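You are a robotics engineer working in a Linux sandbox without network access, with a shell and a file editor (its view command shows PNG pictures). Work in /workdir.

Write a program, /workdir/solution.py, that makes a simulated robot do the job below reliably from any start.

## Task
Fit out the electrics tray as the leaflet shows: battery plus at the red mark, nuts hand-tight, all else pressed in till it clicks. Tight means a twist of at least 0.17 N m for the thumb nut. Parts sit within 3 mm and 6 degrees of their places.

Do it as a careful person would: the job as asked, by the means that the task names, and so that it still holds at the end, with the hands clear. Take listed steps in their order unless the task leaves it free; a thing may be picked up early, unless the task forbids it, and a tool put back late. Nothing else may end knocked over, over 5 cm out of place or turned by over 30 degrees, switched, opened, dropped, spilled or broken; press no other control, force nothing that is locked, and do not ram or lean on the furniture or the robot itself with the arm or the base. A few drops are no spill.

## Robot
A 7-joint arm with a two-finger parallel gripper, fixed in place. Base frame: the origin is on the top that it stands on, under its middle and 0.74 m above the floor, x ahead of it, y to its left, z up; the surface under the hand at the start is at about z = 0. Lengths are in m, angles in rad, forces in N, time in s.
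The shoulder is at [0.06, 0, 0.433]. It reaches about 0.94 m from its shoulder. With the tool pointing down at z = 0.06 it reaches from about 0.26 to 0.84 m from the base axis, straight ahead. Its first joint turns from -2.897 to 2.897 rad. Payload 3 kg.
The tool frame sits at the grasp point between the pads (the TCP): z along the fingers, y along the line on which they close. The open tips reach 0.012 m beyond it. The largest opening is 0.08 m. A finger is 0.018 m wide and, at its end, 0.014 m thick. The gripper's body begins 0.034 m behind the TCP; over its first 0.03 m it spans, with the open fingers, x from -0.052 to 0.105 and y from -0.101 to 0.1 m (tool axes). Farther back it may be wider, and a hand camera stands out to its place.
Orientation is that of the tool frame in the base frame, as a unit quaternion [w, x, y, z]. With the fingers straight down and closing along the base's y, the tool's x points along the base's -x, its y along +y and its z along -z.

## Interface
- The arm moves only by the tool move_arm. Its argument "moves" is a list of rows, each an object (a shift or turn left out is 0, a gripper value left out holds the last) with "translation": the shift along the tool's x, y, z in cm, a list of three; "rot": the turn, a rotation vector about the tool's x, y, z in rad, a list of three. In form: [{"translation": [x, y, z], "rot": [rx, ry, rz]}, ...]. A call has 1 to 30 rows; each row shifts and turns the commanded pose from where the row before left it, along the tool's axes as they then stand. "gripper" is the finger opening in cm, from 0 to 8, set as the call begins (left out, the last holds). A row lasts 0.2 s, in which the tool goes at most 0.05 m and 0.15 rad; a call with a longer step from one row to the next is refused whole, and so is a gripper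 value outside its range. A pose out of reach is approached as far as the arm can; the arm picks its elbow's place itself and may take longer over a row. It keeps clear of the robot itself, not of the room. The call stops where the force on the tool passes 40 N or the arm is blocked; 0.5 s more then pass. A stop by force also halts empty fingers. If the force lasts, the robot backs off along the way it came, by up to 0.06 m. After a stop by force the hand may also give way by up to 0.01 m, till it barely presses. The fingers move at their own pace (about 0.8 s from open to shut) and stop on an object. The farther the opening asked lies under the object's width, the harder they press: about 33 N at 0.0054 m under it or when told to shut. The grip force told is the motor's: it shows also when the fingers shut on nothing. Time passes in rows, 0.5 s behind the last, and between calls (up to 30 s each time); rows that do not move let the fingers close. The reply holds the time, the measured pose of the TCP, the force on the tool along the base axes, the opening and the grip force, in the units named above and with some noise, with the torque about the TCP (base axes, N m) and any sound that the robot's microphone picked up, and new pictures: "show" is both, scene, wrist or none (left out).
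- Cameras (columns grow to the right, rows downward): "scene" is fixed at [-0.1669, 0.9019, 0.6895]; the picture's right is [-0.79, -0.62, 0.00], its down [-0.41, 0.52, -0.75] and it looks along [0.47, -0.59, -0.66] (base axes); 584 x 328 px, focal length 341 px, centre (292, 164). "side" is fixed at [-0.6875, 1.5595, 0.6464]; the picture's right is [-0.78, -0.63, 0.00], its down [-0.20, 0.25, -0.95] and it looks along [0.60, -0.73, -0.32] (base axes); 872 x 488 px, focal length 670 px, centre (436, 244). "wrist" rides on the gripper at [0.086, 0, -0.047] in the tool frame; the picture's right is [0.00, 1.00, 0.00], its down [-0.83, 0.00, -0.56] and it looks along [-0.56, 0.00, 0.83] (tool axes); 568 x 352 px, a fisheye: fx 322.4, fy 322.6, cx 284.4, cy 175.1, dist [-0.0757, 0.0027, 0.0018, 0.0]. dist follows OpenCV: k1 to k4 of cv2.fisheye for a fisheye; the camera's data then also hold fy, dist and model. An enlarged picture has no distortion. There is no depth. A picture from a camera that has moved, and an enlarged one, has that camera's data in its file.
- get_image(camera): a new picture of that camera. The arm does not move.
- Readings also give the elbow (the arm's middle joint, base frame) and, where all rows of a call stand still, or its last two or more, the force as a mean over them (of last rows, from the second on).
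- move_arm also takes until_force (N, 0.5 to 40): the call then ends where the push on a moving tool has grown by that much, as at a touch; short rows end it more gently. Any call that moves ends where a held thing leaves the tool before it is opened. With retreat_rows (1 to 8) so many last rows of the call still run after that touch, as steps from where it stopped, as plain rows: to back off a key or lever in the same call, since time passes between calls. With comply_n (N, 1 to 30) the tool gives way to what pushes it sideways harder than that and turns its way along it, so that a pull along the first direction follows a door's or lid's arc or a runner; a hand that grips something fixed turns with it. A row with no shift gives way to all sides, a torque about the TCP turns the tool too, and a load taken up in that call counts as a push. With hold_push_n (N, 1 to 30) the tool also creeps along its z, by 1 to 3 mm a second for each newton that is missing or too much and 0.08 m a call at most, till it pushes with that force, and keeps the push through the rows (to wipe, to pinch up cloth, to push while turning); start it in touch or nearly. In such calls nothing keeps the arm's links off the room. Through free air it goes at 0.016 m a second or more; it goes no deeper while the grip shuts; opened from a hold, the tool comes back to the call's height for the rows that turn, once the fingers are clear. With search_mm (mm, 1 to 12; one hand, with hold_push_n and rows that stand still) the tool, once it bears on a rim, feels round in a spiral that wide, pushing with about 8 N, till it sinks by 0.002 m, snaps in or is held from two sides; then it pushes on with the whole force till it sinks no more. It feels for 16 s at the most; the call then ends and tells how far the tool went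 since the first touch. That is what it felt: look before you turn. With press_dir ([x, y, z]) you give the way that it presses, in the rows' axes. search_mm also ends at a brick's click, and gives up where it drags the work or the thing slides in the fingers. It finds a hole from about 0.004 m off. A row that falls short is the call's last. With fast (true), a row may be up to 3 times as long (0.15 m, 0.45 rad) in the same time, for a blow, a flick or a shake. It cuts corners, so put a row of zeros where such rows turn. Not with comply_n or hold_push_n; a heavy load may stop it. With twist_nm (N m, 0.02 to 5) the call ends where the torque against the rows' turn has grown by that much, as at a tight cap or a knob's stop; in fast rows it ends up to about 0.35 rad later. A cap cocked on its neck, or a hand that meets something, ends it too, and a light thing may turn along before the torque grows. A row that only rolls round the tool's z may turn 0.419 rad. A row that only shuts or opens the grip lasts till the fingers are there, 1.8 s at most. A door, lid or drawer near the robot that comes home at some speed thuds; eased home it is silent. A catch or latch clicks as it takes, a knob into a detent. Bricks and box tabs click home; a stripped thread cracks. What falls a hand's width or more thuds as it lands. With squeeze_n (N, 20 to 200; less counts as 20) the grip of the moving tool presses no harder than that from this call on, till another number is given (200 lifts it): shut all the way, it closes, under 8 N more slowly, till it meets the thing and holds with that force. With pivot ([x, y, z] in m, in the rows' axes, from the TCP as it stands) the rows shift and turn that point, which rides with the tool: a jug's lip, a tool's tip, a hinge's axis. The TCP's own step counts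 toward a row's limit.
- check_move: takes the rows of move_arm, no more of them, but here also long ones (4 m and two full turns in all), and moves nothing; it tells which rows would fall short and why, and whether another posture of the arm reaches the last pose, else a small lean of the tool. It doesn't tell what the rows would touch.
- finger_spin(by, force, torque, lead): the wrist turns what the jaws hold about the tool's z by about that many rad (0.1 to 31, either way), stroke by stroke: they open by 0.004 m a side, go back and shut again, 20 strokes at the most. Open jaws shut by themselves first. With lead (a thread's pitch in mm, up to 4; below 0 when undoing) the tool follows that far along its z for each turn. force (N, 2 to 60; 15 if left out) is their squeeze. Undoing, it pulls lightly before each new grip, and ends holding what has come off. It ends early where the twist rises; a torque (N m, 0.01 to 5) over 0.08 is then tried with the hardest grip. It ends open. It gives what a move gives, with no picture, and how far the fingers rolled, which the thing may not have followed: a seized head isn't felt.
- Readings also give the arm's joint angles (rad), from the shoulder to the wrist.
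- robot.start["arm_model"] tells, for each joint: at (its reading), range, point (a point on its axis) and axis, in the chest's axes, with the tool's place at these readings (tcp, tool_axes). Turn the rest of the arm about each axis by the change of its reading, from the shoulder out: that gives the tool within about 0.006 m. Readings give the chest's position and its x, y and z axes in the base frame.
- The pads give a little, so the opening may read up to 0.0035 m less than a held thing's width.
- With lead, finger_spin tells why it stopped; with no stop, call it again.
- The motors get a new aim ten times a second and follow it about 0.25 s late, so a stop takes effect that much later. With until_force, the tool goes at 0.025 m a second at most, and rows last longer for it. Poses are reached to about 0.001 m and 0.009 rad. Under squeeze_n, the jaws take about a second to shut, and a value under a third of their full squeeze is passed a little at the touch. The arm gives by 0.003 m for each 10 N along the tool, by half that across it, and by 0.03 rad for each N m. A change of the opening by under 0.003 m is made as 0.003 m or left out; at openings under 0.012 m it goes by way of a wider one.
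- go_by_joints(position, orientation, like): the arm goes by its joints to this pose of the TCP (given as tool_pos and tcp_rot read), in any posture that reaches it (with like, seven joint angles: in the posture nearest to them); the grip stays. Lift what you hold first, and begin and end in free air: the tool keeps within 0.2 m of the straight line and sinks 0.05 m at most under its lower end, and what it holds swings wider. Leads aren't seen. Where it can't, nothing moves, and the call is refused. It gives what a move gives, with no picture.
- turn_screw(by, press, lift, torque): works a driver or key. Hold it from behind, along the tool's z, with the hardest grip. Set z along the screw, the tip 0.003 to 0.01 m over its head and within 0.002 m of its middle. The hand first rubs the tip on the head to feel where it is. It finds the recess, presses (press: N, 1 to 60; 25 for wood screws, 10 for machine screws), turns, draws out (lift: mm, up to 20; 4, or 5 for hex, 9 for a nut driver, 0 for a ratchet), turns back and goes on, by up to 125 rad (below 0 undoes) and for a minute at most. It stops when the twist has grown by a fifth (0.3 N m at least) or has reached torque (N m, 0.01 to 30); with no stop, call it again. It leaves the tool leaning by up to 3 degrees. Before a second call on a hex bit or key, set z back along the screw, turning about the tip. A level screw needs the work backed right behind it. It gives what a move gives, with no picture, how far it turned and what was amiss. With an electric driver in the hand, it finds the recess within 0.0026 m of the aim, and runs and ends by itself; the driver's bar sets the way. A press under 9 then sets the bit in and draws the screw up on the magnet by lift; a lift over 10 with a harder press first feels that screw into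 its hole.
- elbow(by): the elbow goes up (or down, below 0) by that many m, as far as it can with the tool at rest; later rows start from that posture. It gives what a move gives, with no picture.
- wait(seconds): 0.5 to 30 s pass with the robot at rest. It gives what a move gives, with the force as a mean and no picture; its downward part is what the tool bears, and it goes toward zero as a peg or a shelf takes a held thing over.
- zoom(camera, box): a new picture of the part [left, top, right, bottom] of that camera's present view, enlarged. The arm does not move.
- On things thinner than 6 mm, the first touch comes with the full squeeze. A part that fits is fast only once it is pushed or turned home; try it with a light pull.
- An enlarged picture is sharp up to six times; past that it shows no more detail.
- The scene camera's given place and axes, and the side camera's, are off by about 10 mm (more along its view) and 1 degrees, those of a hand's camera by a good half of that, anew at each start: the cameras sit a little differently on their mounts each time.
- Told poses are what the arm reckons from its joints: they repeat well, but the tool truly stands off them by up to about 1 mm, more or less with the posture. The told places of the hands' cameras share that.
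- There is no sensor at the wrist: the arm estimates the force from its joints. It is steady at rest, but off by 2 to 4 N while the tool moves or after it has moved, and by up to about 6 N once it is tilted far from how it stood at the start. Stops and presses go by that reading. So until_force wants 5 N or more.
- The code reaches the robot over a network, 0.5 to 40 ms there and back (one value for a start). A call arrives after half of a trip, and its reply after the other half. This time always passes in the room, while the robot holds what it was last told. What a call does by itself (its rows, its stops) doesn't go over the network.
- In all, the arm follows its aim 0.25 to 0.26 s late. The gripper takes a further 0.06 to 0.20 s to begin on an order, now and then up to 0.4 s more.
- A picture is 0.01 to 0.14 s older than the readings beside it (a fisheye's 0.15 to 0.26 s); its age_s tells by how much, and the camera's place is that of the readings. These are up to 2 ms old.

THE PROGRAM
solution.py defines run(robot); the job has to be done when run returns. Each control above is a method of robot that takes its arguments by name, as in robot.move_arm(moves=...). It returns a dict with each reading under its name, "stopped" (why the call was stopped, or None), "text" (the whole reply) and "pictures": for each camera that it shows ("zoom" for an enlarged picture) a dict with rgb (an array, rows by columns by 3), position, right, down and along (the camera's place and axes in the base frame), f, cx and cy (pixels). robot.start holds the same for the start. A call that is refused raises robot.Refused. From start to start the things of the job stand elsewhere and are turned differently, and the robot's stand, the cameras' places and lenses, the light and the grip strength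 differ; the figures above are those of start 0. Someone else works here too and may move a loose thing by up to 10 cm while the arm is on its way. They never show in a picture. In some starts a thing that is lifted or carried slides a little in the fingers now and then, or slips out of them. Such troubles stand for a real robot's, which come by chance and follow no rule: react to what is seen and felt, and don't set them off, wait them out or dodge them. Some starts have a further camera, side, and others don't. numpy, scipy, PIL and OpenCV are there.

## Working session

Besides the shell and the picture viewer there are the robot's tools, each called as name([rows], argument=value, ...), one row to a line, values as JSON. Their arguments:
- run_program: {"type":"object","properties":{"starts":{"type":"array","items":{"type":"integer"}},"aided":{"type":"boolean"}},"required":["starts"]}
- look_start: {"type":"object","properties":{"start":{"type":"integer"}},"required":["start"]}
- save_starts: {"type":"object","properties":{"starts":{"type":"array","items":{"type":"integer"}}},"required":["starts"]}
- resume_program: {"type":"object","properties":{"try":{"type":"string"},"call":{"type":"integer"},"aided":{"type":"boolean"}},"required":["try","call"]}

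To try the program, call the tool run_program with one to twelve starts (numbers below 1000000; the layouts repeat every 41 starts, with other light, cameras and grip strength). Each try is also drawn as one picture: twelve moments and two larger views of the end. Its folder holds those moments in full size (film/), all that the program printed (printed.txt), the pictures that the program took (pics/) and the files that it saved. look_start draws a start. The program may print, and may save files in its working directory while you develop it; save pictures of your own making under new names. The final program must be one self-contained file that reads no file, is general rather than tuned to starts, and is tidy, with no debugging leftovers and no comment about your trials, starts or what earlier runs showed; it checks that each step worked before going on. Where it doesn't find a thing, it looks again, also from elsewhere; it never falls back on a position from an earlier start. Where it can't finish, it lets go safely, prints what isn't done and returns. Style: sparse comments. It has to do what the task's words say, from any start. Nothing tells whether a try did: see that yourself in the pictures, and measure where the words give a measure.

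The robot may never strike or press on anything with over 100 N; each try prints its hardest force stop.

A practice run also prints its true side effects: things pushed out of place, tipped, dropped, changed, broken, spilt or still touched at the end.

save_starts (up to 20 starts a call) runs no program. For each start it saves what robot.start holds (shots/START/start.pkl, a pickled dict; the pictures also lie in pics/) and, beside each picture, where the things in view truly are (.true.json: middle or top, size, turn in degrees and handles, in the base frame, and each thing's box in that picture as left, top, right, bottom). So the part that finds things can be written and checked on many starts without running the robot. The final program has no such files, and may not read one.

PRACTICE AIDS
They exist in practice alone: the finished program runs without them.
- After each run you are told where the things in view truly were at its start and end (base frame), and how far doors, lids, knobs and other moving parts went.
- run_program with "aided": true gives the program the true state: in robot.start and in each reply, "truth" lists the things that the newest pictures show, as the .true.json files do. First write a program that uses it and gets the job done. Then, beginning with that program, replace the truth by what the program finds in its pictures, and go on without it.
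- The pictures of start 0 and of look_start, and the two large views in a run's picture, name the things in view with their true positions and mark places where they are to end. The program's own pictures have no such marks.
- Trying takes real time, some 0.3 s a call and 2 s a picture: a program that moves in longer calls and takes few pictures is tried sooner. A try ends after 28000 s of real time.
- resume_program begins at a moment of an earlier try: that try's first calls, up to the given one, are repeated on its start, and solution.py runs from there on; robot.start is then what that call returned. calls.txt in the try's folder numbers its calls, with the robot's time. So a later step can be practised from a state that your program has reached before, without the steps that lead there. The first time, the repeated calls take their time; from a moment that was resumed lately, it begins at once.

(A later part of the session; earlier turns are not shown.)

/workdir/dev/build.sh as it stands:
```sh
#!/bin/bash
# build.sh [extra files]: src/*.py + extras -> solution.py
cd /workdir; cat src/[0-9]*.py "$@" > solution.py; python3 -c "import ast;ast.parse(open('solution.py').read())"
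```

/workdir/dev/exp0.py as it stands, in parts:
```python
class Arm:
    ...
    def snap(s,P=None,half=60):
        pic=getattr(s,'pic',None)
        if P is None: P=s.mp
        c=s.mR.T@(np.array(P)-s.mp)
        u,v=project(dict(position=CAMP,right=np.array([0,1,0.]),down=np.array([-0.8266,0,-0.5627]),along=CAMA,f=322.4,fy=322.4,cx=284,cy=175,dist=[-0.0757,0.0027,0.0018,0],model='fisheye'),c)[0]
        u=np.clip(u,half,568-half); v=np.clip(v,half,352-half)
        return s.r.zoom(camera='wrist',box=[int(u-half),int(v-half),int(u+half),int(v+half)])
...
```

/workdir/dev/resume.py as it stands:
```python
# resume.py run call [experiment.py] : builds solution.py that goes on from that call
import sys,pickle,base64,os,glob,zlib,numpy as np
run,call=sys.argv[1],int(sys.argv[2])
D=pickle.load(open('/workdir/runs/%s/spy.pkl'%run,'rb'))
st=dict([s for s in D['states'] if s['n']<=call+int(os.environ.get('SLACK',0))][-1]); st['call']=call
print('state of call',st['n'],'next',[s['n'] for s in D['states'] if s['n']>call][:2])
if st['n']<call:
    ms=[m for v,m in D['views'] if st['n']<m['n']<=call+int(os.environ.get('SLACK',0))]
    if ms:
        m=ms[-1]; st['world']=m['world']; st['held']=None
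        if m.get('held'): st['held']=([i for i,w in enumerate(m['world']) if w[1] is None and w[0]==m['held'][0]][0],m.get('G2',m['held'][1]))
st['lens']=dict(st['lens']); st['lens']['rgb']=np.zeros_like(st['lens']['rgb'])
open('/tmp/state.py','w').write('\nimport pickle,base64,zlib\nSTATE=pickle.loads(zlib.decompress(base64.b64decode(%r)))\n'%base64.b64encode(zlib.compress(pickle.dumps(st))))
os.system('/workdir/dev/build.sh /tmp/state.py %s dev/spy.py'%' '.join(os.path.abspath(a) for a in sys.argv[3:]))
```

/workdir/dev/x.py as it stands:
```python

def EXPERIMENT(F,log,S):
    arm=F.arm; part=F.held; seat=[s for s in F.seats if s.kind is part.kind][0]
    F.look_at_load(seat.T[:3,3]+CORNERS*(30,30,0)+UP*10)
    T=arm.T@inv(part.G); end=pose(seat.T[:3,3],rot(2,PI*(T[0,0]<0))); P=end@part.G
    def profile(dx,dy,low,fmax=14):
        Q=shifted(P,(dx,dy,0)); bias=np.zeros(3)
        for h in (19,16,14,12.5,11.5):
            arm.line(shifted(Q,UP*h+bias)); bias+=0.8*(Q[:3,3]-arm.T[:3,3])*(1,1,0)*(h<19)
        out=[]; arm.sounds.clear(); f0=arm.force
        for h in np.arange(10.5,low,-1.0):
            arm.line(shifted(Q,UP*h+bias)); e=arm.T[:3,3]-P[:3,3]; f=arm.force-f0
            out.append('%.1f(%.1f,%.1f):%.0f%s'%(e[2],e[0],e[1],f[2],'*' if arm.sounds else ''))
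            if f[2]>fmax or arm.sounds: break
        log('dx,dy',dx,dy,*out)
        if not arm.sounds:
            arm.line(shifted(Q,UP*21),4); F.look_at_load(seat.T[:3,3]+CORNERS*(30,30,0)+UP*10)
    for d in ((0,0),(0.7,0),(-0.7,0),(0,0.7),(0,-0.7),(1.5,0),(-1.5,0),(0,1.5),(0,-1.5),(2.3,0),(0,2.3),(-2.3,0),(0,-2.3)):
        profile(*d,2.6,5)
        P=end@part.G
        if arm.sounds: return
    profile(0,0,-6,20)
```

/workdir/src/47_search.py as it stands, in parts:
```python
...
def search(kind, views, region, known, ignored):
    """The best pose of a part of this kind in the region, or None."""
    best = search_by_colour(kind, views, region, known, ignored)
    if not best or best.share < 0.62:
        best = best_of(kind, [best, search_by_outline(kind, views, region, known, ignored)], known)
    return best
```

resume_program(try="034_start15", call=146, aided=true)

```text
start 15: the program ran to its end; ended at 218 s after 2 calls; force stops 0; side effects: el fuse is still touched; picture: runs/035_start15/film.png
truly, at the start (base frame, m): scooter battery middle [0.735, 0.177, 0.056], turned -135.0 degrees; hold-down bar middle [0.754, 0.299, 0.016], turned 46.0 degrees; five amp fuse middle [0.405, -0.28, 0.003], turned 152.0 degrees; ten amp fuse middle [0.308, 0.065, 0.007], turned 135.0 degrees; fifteen amp fuse middle [0.226, -0.163, 0.018], turned -135.0 degrees; ten amp fuse middle [0.294, -0.268, 0.011], turned -135.0 degrees; twenty amp fuse middle [0.314, -0.075, 0.018], turned -135.0 degrees; thirty amp fuse middle [0.221, -0.198, 0.009], turned -135.0 degrees; thumb nut middle [0.648, 0.303, 0.017], turned 16.0 degrees; thumb nut middle [0.619, 0.237, 0.017], turned -135.0 degrees; terminal cap middle [0.66, 0.381, 0.017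], turned 105.0 degrees; terminal cap middle [0.566, 0.281, 0.017], turned -123.0 degrees; square relay middle [0.371, -0.103, 0.028], turned -135.0 degrees; square relay middle [0.293, -0.121, 0.028], turned 135.0 degrees; ignition unit middle [0.505, -0.088, 0.036], turned 41.0 degrees; finned regulator middle [0.362, -0.205, 0.028], turned 173.0 degrees
truly, at the end (base frame, m): scooter battery middle [0.735, 0.177, 0.056], turned -135.0 degrees; hold-down bar middle [0.754, 0.299, 0.016], turned 46.0 degrees; ten amp fuse middle [0.308, 0.065, 0.007], turned 135.0 degrees; fifteen amp fuse middle [0.226, -0.163, 0.018], turned -135.0 degrees; ten amp fuse middle [0.294, -0.268, 0.011], turned -135.0 degrees; twenty amp fuse middle [0.456, 0.122, 0.055], turned -135.0 degrees; thirty amp fuse middle [0.442, 0.107, 0.034], turned 44.0 degrees; thumb nut middle [0.648, 0.303, 0.017], turned 16.0 degrees; thumb nut middle [0.619, 0.237, 0.017], turned -135.0 degrees; terminal cap middle [0.66, 0.381, 0.017], turned 105.0 degrees; terminal cap middle [0.566, 0.281, 0.017], turned -123.0 degrees; square relay middle [0.371, -0.103, 0.028], turned -135.0 degrees; square relay middle [0.293, -0.121, 0.028], turned 135.0 degrees; ignition unit middle [0.505, -0.088, 0.036], turned 41.0 degrees; finned regulator middle [0.362, -0.205, 0.028], turned 173.0 degrees; round flasher middle [0.279, -0.194, 0.03], turned -135.0 degrees
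(F,log,S); raise KeyboardInterrupt
    ~~~~~~~~~~^^^^^^^^^
  File "solution.py", line 2375, in EXPERIMENT
    F.look_at_load(seat.T[:3,3]+CORNERS*(30,30,0)+UP*10)
    ~~~~~~~~~~~~~~^^^^^^^^^^^^^^^^^^^^^^^^^^^^^^^^^^^^^^
  File "solution.py", line 2111, in look_at_load
    view = self.look(np.r_[corners, np.reshape(points, (-1, 3))], 0.28 + kind.radius / 600)
  File "solution.py", line 2468, in look
    v=_look(self,*a,**k); d=self.arm.base@inv(self.nominal); m=v.middle()
                                                               ~~~~~~~~^^
TypeError: 'numpy.ndarray' object is not callable

robot 218 s, real 6 s, cpu 0 s, calls 148
```

```bash
cd /workdir; sed -i 's/v.middle()/v.middle/' dev/spy.py; python3 dev/resume.py 034_start15 146 dev/x.py; head -30 /tmp/top.txt
```

```text
state of call 130 next [157, 163]
  PID USER      PR  NI    VIRT    RES    SHR S  %CPU  %MEM     TIME+ COMMAND
    1 root      10 -10   65504  13584  10072 S   0.0   0.3   0:45.63 process_a+
    2 root      20   0       0      0      0 S   0.0   0.0   0:00.00 kthreadd
    3 root      20   0       0      0      0 S   0.0   0.0   0:00.00 pool_work+
    4 root       0 -20       0      0      0 I   0.0   0.0   0:00.00 kworker/R+
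    5 root       0 -20       0      0      0 I   0.0   0.0   0:00.00 kworker/R+
  PID USER      PR  NI    VIRT    RES    SHR S  %CPU  %MEM     TIME+ COMMAND
  440 root      20   0   21884  16188   5548 S   4.9   0.4   1:28.21 python3.13
 2973 root      20   0       0      0      0 I   4.9   0.0   0:43.36 kdamond.0
    1 root      10 -10   65504  13584  10072 S   0.0   0.3   0:45.65 process_a+
    2 root      20   0       0      0      0 S   0.0   0.0   0:00.00 kthreadd
    3 root      20   0       0      0      0 S   0.0   0.0   0:00.00 pool_work+
  PID USER      PR  NI    VIRT    RES    SHR S  %CPU  %MEM     TIME+ COMMAND
    1 root      10 -10   65504  13584  10072 S   0.0   0.3   0:45.67 process_a+
    2 root      20   0       0      0      0 S   0.0   0.0   0:00.00 kthreadd
    3 root      20   0       0      0      0 S   0.0   0.0   0:00.00 pool_work+
    4 root       0 -20       0      0      0 I   0.0   0.0   0:00.00 kworker/R+
    5 root       0 -20       0      0      0 I   0.0   0.0   0:00.00 kworker/R+
  PID USER      PR  NI    VIRT    RES    SHR S  %CPU  %MEM     TIME+ COMMAND
 2973 root      20   0       0      0      0 I   4.9   0.0   0:43.42 kdamond.0
    1 root      10 -10   65504  13584  10072 S   0.0   0.3   0:45.69 process_a+
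    2 root      20   0       0      0      0 S   0.0   0.0   0:00.00 kthreadd
    3 root      20   0       0      0      0 S   0.0   0.0   0:00.00 pool_work+
    4 root       0 -20       0      0      0 I   0.0   0.0   0:00.00 kworker/R+
  PID USER      PR  NI    VIRT    RES    SHR S  %CPU  %MEM     TIME+ COMMAND
    1 root      10 -10   65504  13584  10072 S   0.0   0.3   0:45.71 process_a+
    2 root      20   0       0      0      0 S   0.0   0.0   0:00.00 kthreadd
    3 root      20   0       0      0      0 S   0.0   0.0   0:00.00 pool_work+
    4 root       0 -20       0      0      0 I   0.0   0.0   0:00.00 kworker/R+
    5 root       0 -20       0      0      0 I   0.0   0.0   0:00.00 kworker/R+
```

resume_program(try="034_start15", call=146)

```text
start 15: the program ran to its end; ended at 380 s after 222 calls; force stops 0; side effects: el fuse is still touched; picture: runs/036_start15/film.png
truly, at the start (base frame, m): scooter battery middle [0.735, 0.177, 0.056], turned -135.0 degrees; hold-down bar middle [0.754, 0.299, 0.016], turned 46.0 degrees; five amp fuse middle [0.405, -0.28, 0.003], turned 152.0 degrees; ten amp fuse middle [0.308, 0.065, 0.007], turned 135.0 degrees; fifteen amp fuse middle [0.226, -0.163, 0.018], turned -135.0 degrees; ten amp fuse middle [0.294, -0.268, 0.011], turned -135.0 degrees; twenty amp fuse middle [0.314, -0.075, 0.018], turned -135.0 degrees; thirty amp fuse middle [0.221, -0.198, 0.009], turned -135.0 degrees; thumb nut middle [0.648, 0.303, 0.017], turned 16.0 degrees; thumb nut middle [0.619, 0.237, 0.017], turned -135.0 degrees; terminal cap middle [0.66, 0.381, 0.017], turned 105.0 degrees; terminal cap middle [0.566, 0.281, 0.017], turned -123.0 degrees; square relay middle [0.371, -0.103,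 0.028], turned -135.0 degrees; square relay middle [0.293, -0.121, 0.028], turned 135.0 degrees; ignition unit middle [0.505, -0.088, 0.036], turned 41.0 degrees; finned regulator middle [0.362, -0.205, 0.028], turned 173.0 degrees
truly, at the end (base frame, m): scooter battery middle [0.735, 0.177, 0.056], turned -135.0 degrees; hold-down bar middle [0.755, 0.299, 0.016], turned 46.0 degrees; ten amp fuse middle [0.307, 0.066, 0.007], turned 135.0 degrees; fifteen amp fuse middle [0.226, -0.163, 0.018], turned -135.0 degrees; twenty amp fuse middle [0.456, 0.121, 0.036], turned -135.0 degrees; thirty amp fuse middle [0.442, 0.107, 0.034], turned 44.0 degrees; thumb nut middle [0.648, 0.303, 0.017], turned 16.0 degrees; thumb nut middle [0.619, 0.237, 0.017], turned -135.0 degrees; terminal cap middle [0.66, 0.381, 0.017], turned 105.0 degrees; terminal cap middle [0.566, 0.281, 0.017], turned -123.0 degrees; square relay middle [0.293, -0.121, 0.028], turned 135.0 degrees; ignition unit middle [0.505, -0.088, 0.036], turned 41.0 degrees; fuse cover middle [0.239, -0.062, 0.021], turned -135.0 degrees; electrics tray middle [0.47, 0.067, 0.07], turned -135.0 degrees; electrics board middle [0.488, 0.049, 0.012], turned -135.0 degrees; electrics leaflet middle [0.723, -0.132, 0.133], turned -132.0 degrees
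robot 380 s, real 565 s, cpu 2 s, calls 368
```

```bash
cd /workdir; grep -v " view " runs/036*/log.txt | cut -c1-260
```

```text
 148  218 in_hand 0.72 shift [-0.3  0.1  0.3] turn [ 0.1 -0.8 -0.1] w17.9 
 159  226 dx,dy 0 0 10.1(0.1,-0.3):1 9.6(-0.2,-0.1):2 9.1(-0.3,0.1):2 8.8(-0.3,0.0):3 7.7(-0.2,0.1):4 7.4(-0.0,0.1):6
 162  228 in_hand 0.73 shift [-0.1  0.3  0.1] turn [ 0. -0. -0.] w17.9 
 173  236 dx,dy 0.7 0 11.0(0.6,-0.5):0 9.8(0.2,-0.2):0 8.9(-0.1,-0.2):2 8.6(-0.1,-0.2):2 7.9(-0.1,-0.2):4 7.4(-0.1,-0.2):6
 176  238 in_hand 0.74 shift [-0.   0.   0.5] turn [ 0.1 -0.6 -0. ] w17.9 
 187  246 dx,dy -0.7 0 11.0(-1.0,-0.0):0 10.1(-1.3,-0.0):1 9.5(-0.9,-0.3):3 8.5(-1.0,-0.2):3 7.6(-1.0,-0.0):5 7.0(-0.9,0.1):6
 190  248 in_hand 0.75 shift [ 0.  -0.3  0.1] turn [ 0.2 -0.  -0.1] w17.9 
 203  258 dx,dy 0 0.7 10.9(-0.4,0.3):1 9.9(-0.4,1.4):1 8.7(-0.4,1.4):0 7.8(-0.5,1.7):-0 6.7(-0.3,1.4):1 6.0(-0.8,0.9):-1 5.8(-0.8,0.8):2 5.1(-0.5,0.9):5
 206  260 in_hand 0.75 shift [-0.4  0.5 -0.9] turn [-0.3 -0.1  0.1] w17.9 
 219  270 dx,dy 0 -0.7 10.9(0.0,-0.5):1 10.0(0.0,-0.5):-1 9.7(-0.6,0.2):1 8.9(-0.6,0.3):2 8.4(-0.6,0.3):3 8.0(-0.6,0.4):4 5.9(-0.6,0.2):4 5.7(-0.6,0.2):6
 222  272 in_hand 0.74 shift [ 0.1  0.3 -0. ] turn [-0.2  0.2  0.1] w17.9 
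 234  281 dx,dy 1.5 0 10.9(1.0,0.2):1 9.6(1.1,0.1):2 8.6(1.2,0.3):2 7.4(1.4,0.2):2 6.5(1.2,-0.0):1 6.7(0.6,-0.1):3 6.0(0.6,-0.1):5
 237  284 in_hand 0.77 shift [-0.4 -0.1  0.3] turn [ 0.  -0.2 -0. ] w17.9 
 250  293 dx,dy -1.5 0 11.0(-1.5,-0.1):-1 10.1(-1.8,-0.2):-0 8.9(-1.8,0.0):-0 7.8(-1.7,0.1):-2 6.7(-1.5,-0.1):-0 5.7(-1.3,0.0):0 5.6(-1.3,0.0):2 5.2(-1.3,0.0):4
 253  295 in_hand 0.72 shift [ 0.  -0.3  0.1] turn [-0.   0.4  0.1] w17.9 
 266  305 dx,dy 0 1.5 11.1(0.3,1.8):0 10.1(0.3,1.8):1 9.0(0.1,1.8):0 7.9(0.1,1.7):-0 6.8(0.1,1.7):-0 5.6(0.1,1.4):0 4.5(-0.2,1.5):-0 4.0(0.2,1.5):-0
 269  307 in_hand 0.77 shift [ 0.2  0.2 -0.2] turn [-0.1  0.5  0.1] w17.9 
 282  317 dx,dy 0 -1.5 10.9(0.5,-1.5):-0 9.9(0.5,-1.7):0 8.5(0.4,-1.6):1 7.8(0.5,-1.7):0 6.6(0.4,-1.6):1 5.4(0.5,-1.7):0 4.6(0.5,-1.5):-0 4.4(0.3,-1.5):1
 285  319 in_hand 0.75 shift [-0.1  0.  -0. ] turn [-0.1 -0.1  0.1] w17.9 
 298  329 dx,dy 2.3 0 10.7(2.7,0.3):-1 9.9(2.6,0.3):1 9.2(2.1,0.1):1 8.7(1.7,0.2):1 7.3(2.0,0.2):0 6.2(1.9,0.2):0 5.4(2.2,-0.2):1 4.4(2.5,-0.3):1
 301  331 in_hand 0.77 shift [-0.6 -0.2  0.4] turn [ 0.  -0.8  0. ] w17.9 
 314  340 dx,dy 0 2.3 11.0(-0.2,2.6):-1 10.1(-0.6,2.8):-2 9.1(-0.6,2.8):-1 8.1(-0.4,2.7):-0 7.0(-0.5,2.6):-0 5.8(-0.3,2.3):-0 4.6(-0.2,2.6):1 3.7(-0.3,2.4):1
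 317  343 in_hand 0.78 shift [-0.   0.   0.4] turn [ 0.   0.1 -0. ] w17.9 
 330  352 dx,dy -2.3 0 10.4(-2.6,0.0):1 9.4(-2.7,-0.3):-0 9.5(-2.7,-0.3):-0 8.4(-2.7,-0.2):1 7.0(-2.6,-0.1):1 5.7(-2.8,-0.3):0 4.5(-2.5,-0.3):1 3.7(-2.7,-0.3):0
 333  355 in_hand 0.81 shift [-0.2 -0.1 -0.2] turn [0.  0.8 0. ] w17.9 
 346  364 dx,dy 0 -2.3 11.2(-0.0,-2.3):-1 9.9(0.0,-2.3):0 8.8(-0.1,-2.3):-0 7.7(-0.1,-2.3):0 6.4(-0.1,-2.4):-1 5.6(0.0,-2.5):0 4.5(-0.1,-2.4):-0 3.5(0.0,-2.3):-0
 349  367 in_hand 0.78 shift [-0.2 -0.1 -0.1] turn [0.  0.4 0. ] w17.9 
 368  380 . move [-31.3 -46.9  52.3] F [0.1 1.8 7.1] w17.9 ['heard: snap']
 368  380 dx,dy 0 0 10.8(0.8,0.2):1 10.0(0.6,-0.5):0 9.2(0.7,-0.7):1 8.3(0.1,-0.3):1 7.7(0.1,-0.1):2 6.7(0.3,-0.0):4 6.2(0.3,-0.0):5 5.0(0.3,-0.2):4 4.5(0.2,-0.3):6 3.8(0.1,-0.3):9 3.7(0.2,-0.3):9 3.2(0.4,-0.1):11 3.0(0.4,-0.1):12 0.3(0.1,0.1):7*
```

```bash
cd /workdir/dev
cat s1.txt s2.txt | sort -n | awk '{printf "%s %s %s; ",$1,$2,$3}'; echo; cat s1.txt s2.txt | sort -n | python3 -c "
import sys,re
for l in sys.stdin:
    st=l.split()[0]
    for seg in l.strip().split(' | '):
        if 'STUCK' in seg or 'NOSPOT' in seg or 'push' in seg or '[' in seg or re.search(r'\(\d+s\)',seg) or seg.count('@')>2: print(st,seg[-170:])
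"
```

```text
1 34s 30; 2 19s 25; 3 31s 29; 4 42s 30; 5 28s 26; 6 791s 35; 7 16s 26; 8 42s 23; 9 158s 29; 10 16s 26; 11 73s 25; 12 17s 27; 13 15s 26; 14 33s 25; 15 12s 23; 16 488s 27; 17 11s 23; 18 35s 27; 19 11s 22; 20 26s 28; 21 23s 31; 22 60s 28; 23 38s 28; 24 27s 26; 25 706s 33; 26 15s 26; 27 12s 24; 28 29s 25; 29 488s 30; 30 18s 28; 31 28s 25; 32 18s 26; 33 37s 31; 34 69s 29; 35 17s 28; 36 15s 25; 37 13s 24; 38 38s 38; 39 51s 24; 40 25s 37; 
1 10 A f push[-1. 24.]:12.4 -5>-5@-100,-200L:6.2 +45>-45^6:4.6
1 fuse c push[92. -3.]:11.7 -8>-8:4.4 (10s)
2 15 A f STUCK
3 3 31s 29 30 A f [relay]-30>+60@440,180U:14.8 ~+6>-6@-80,-140L:10.0 +0>+0@-120,-180L:6.8 +50>-34^4:5.0
3 10 A f [regulat]+0>+0@-100,-160U:8.1 -5>-5@-120,-260L:6.3 +45>-39^6:4.4
3 fuse c push[-44.  -0.]:12.4 -23>-23:5.7 (11s)
4 20 A f push[ -8. -10.]:15.8 +40>+40@-100,-240L:9.6 +45>-39^6:4.8
4 fuse c push[-86.  -4.]:15.4 +30>+30:6.3 (20s)
5 fuse c push[-46.   0.]:12.0 -23>-23:5.3 (13s)
6 6 791s 35 30 A f +0>+0@440,80L:7.0 +0>+0@440,80L:6.8 +0>+0@440,80L:7.8 +0>+0@440,80L:8.8 +0>+0@440,80L:9.8 +0>+0@440,80L:10.8 +0>+0@440,80L:11.8 (8s)
6 20 A f +15>+15@-260,-40U:10.3 +0>+0@-260,-40U:12.8 +0>+0@-260,-40U:15.8 +0>+0@-260,-40U:18.8 +0>+0@-260,-40U:21.8 NOSPOT (770s)
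8 15 A f STUCK
8 fuse c push[ 0. 24.]:15.1 +6>+6:7.9 (25s)
9 9 158s 29 30 A f [regulat]-8>-8@440,180U:12.3 ~-20>-20@-100,-200L:10.5 +50>-34^4:5.0
9 15 A f [relay]+0>+0@-100,-160L:13.5 +0>+0@-120,-260L:6.7 +45>-45^6:4.4
9 fuse c [relay]-30>+60@-160,-260U:26.7 [flasher]+23>+23@-100,-140U:16.1 push[-44.   0.]:14.0 +23>+23:5.7 (138s)
11 10 A f push[-1. 22.]:12.6 -10>-10@-220,-240L:6.4 +45>-45^6:4.3
11 fuse c push[-0. 24.]:14.0 +13>+13:6.7 (17s)
11 black STUCK (39s)
12 15 A f NOSPOT
14 fuse c push[ 0. 24.]:13.7 +13>-11:6.5 (21s)
16 16 488s 27 30 A f STUCK
16 20 A f +0>+0@-260,-140U:10.2 +0>+0@-260,-140U:12.8 +0>+0@-260,-140U:15.8 +0>+0@-260,-140U:18.8 +0>+0@-260,-140U:21.8 NOSPOT (472s)
18 fuse c push[-0. 24.]:14.3 +13>+13:7.1 (19s)
20 fuse c push[ 0. 24.]:13.8 +13>+13:6.6 (12s)
21 21 23s 31 30 A f +15>+15@440,180L:8.7 +0>+0@440,180L:6.8 +0>+0@440,180L:7.8 +0>+0@440,180L:8.8 +0>+0@440,180L:9.8 +0>+0@440,180L:10.8 +0>+0@440,180L:11.8 (9s)
22 black STUCK (39s)
23 fuse c push[-46.   0.]:12.0 -23>-23:5.3 (14s)
23 red ca +53>-34@-140,-260L:10.5 +53>-37:5.8 (11s)
24 15 A f [regulat]+0>+0@440,180U:7.8 -5>-5@-80,-140L:6.0 +45>-45^6:4.5
24 fuse c push[-46.   0.]:12.0 -23>-23:5.3 (14s)
25 25 706s 33 30 A f +0>+0@440,60L:6.9 +0>+0@440,60L:6.8 +0>+0@440,60L:7.8 +0>+0@440,60L:8.8 +0>+0@440,60L:9.8 +0>+0@440,60L:10.8 +0>+0@440,60L:11.8 (9s)
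25 20 A f +15>+15@-260,-80U:10.3 +0>+0@-260,-80U:12.8 +0>+0@-260,-80U:15.8 +0>+0@-260,-80U:18.8 +0>+0@-260,-80U:21.8 NOSPOT (684s)
28 fuse c push[ 0. 24.]:13.9 +13>+13:6.7 (17s)
29 20 A f +15>+15@-260,-140U:10.3 +0>+0@-260,-140U:12.8 +0>+0@-260,-140U:15.8 +0>+0@-260,-140U:18.8 +0>+0@-260,-140U:21.8 NOSPOT (473s)
30 30 18s 28 30 A f [regulat]+0>+0@440,180U:7.5 -35>+49^6:5.8
31 fuse c push[-46.   0.]:12.3 -23>-23:5.4 (15s)
33 fuse c push[-1. 22.]:12.7 +6>+6:6.2 (15s)
34 15 A f [regulat]-15>-15@440,180U:7.9 +5>+5@-100,-200L:6.1 -30>+60^6:6.3
34 fuse c [flasher]+23>+23@-100,-140U:16.1 push[-44.   0.]:14.1 +23>+23:5.8 (51s)
36 10 A f [regulat]+0>+0@440,180U:9.0 +0>+0@-120,-180L:7.3 +45>-45^6:4.5
38 38 38s 38 30 A f +0>+0@-240,-80L:6.5 +0>+0@-260,-80L:6.8 +0>+0@-260,-80L:7.8 +0>+0@-260,-80L:8.8 +0>+0@-260,-80L:9.8 +0>+0@-260,-80L:10.8 +0>+0@-260,-80L:11.8 (9s)
38 10 A f +5>+5@440,120L:5.8 +0>+0@440,120L:6.8 +0>+0@440,120L:7.8 +0>+0@440,120L:8.8 +50>-28^6:9.2
38 15 A f -5>-5@440,120L:6.3 +0>+0@440,120L:6.8 +0>+0@440,120L:7.8 +0>+0@440,120L:8.8 +0>+0@440,120L:9.8 +0>+0@440,120L:10.8 +0>+0@440,120L:11.8 (8s)
38 10 A f [regulat]+8>+8@-300,-160U:3.1 -5>-1:1.3
39 10 A f push[-10.  35.]:22.2 ~+6>+6@-180,-80L:11.5 +45>-45^6:4.5 (20s)
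39 15 A f STUCK
39 fuse c push[ 0. 24.]:13.9 +13>+13:6.6 (17s)
40 40 25s 37 30 A f +25>+25@440,120L:8.0 +0>+0@440,120L:6.8 +0>+0@440,120L:7.8 +0>+0@440,120L:8.8 +0>+0@440,120L:9.8 +0>+0@440,120L:10.8 +0>+0@440,120L:11.8 (9s)
40 bar +2>+0@-280,-260L:8.7 +0>+0@-280,-260L:10.5 +0>+0@-280,-260L:12.5 +0>+0@-280,-260L:14.5 +0>+0@-280,-260L:16.5 +0>+0@-280,-260L:18.5 +0>+0@-280,-260L:20.5
```

```bash
cd /workdir; ls; wc -l src/*
```

```text
dev
pics
runs
shots
solution.py
src
start0
viz
   172 src/10_geometry.py
   208 src/20_arm.py
   375 src/30_seeing.py
   130 src/40_bench.py
   127 src/45_parts.py
   182 src/47_search.py
   249 src/50_station.py
   121 src/60_planning.py
   287 src/62_planner.py
   129 src/70_lookout.py
   377 src/80_fitter.py
    11 src/90_run.py
  2368 total
```

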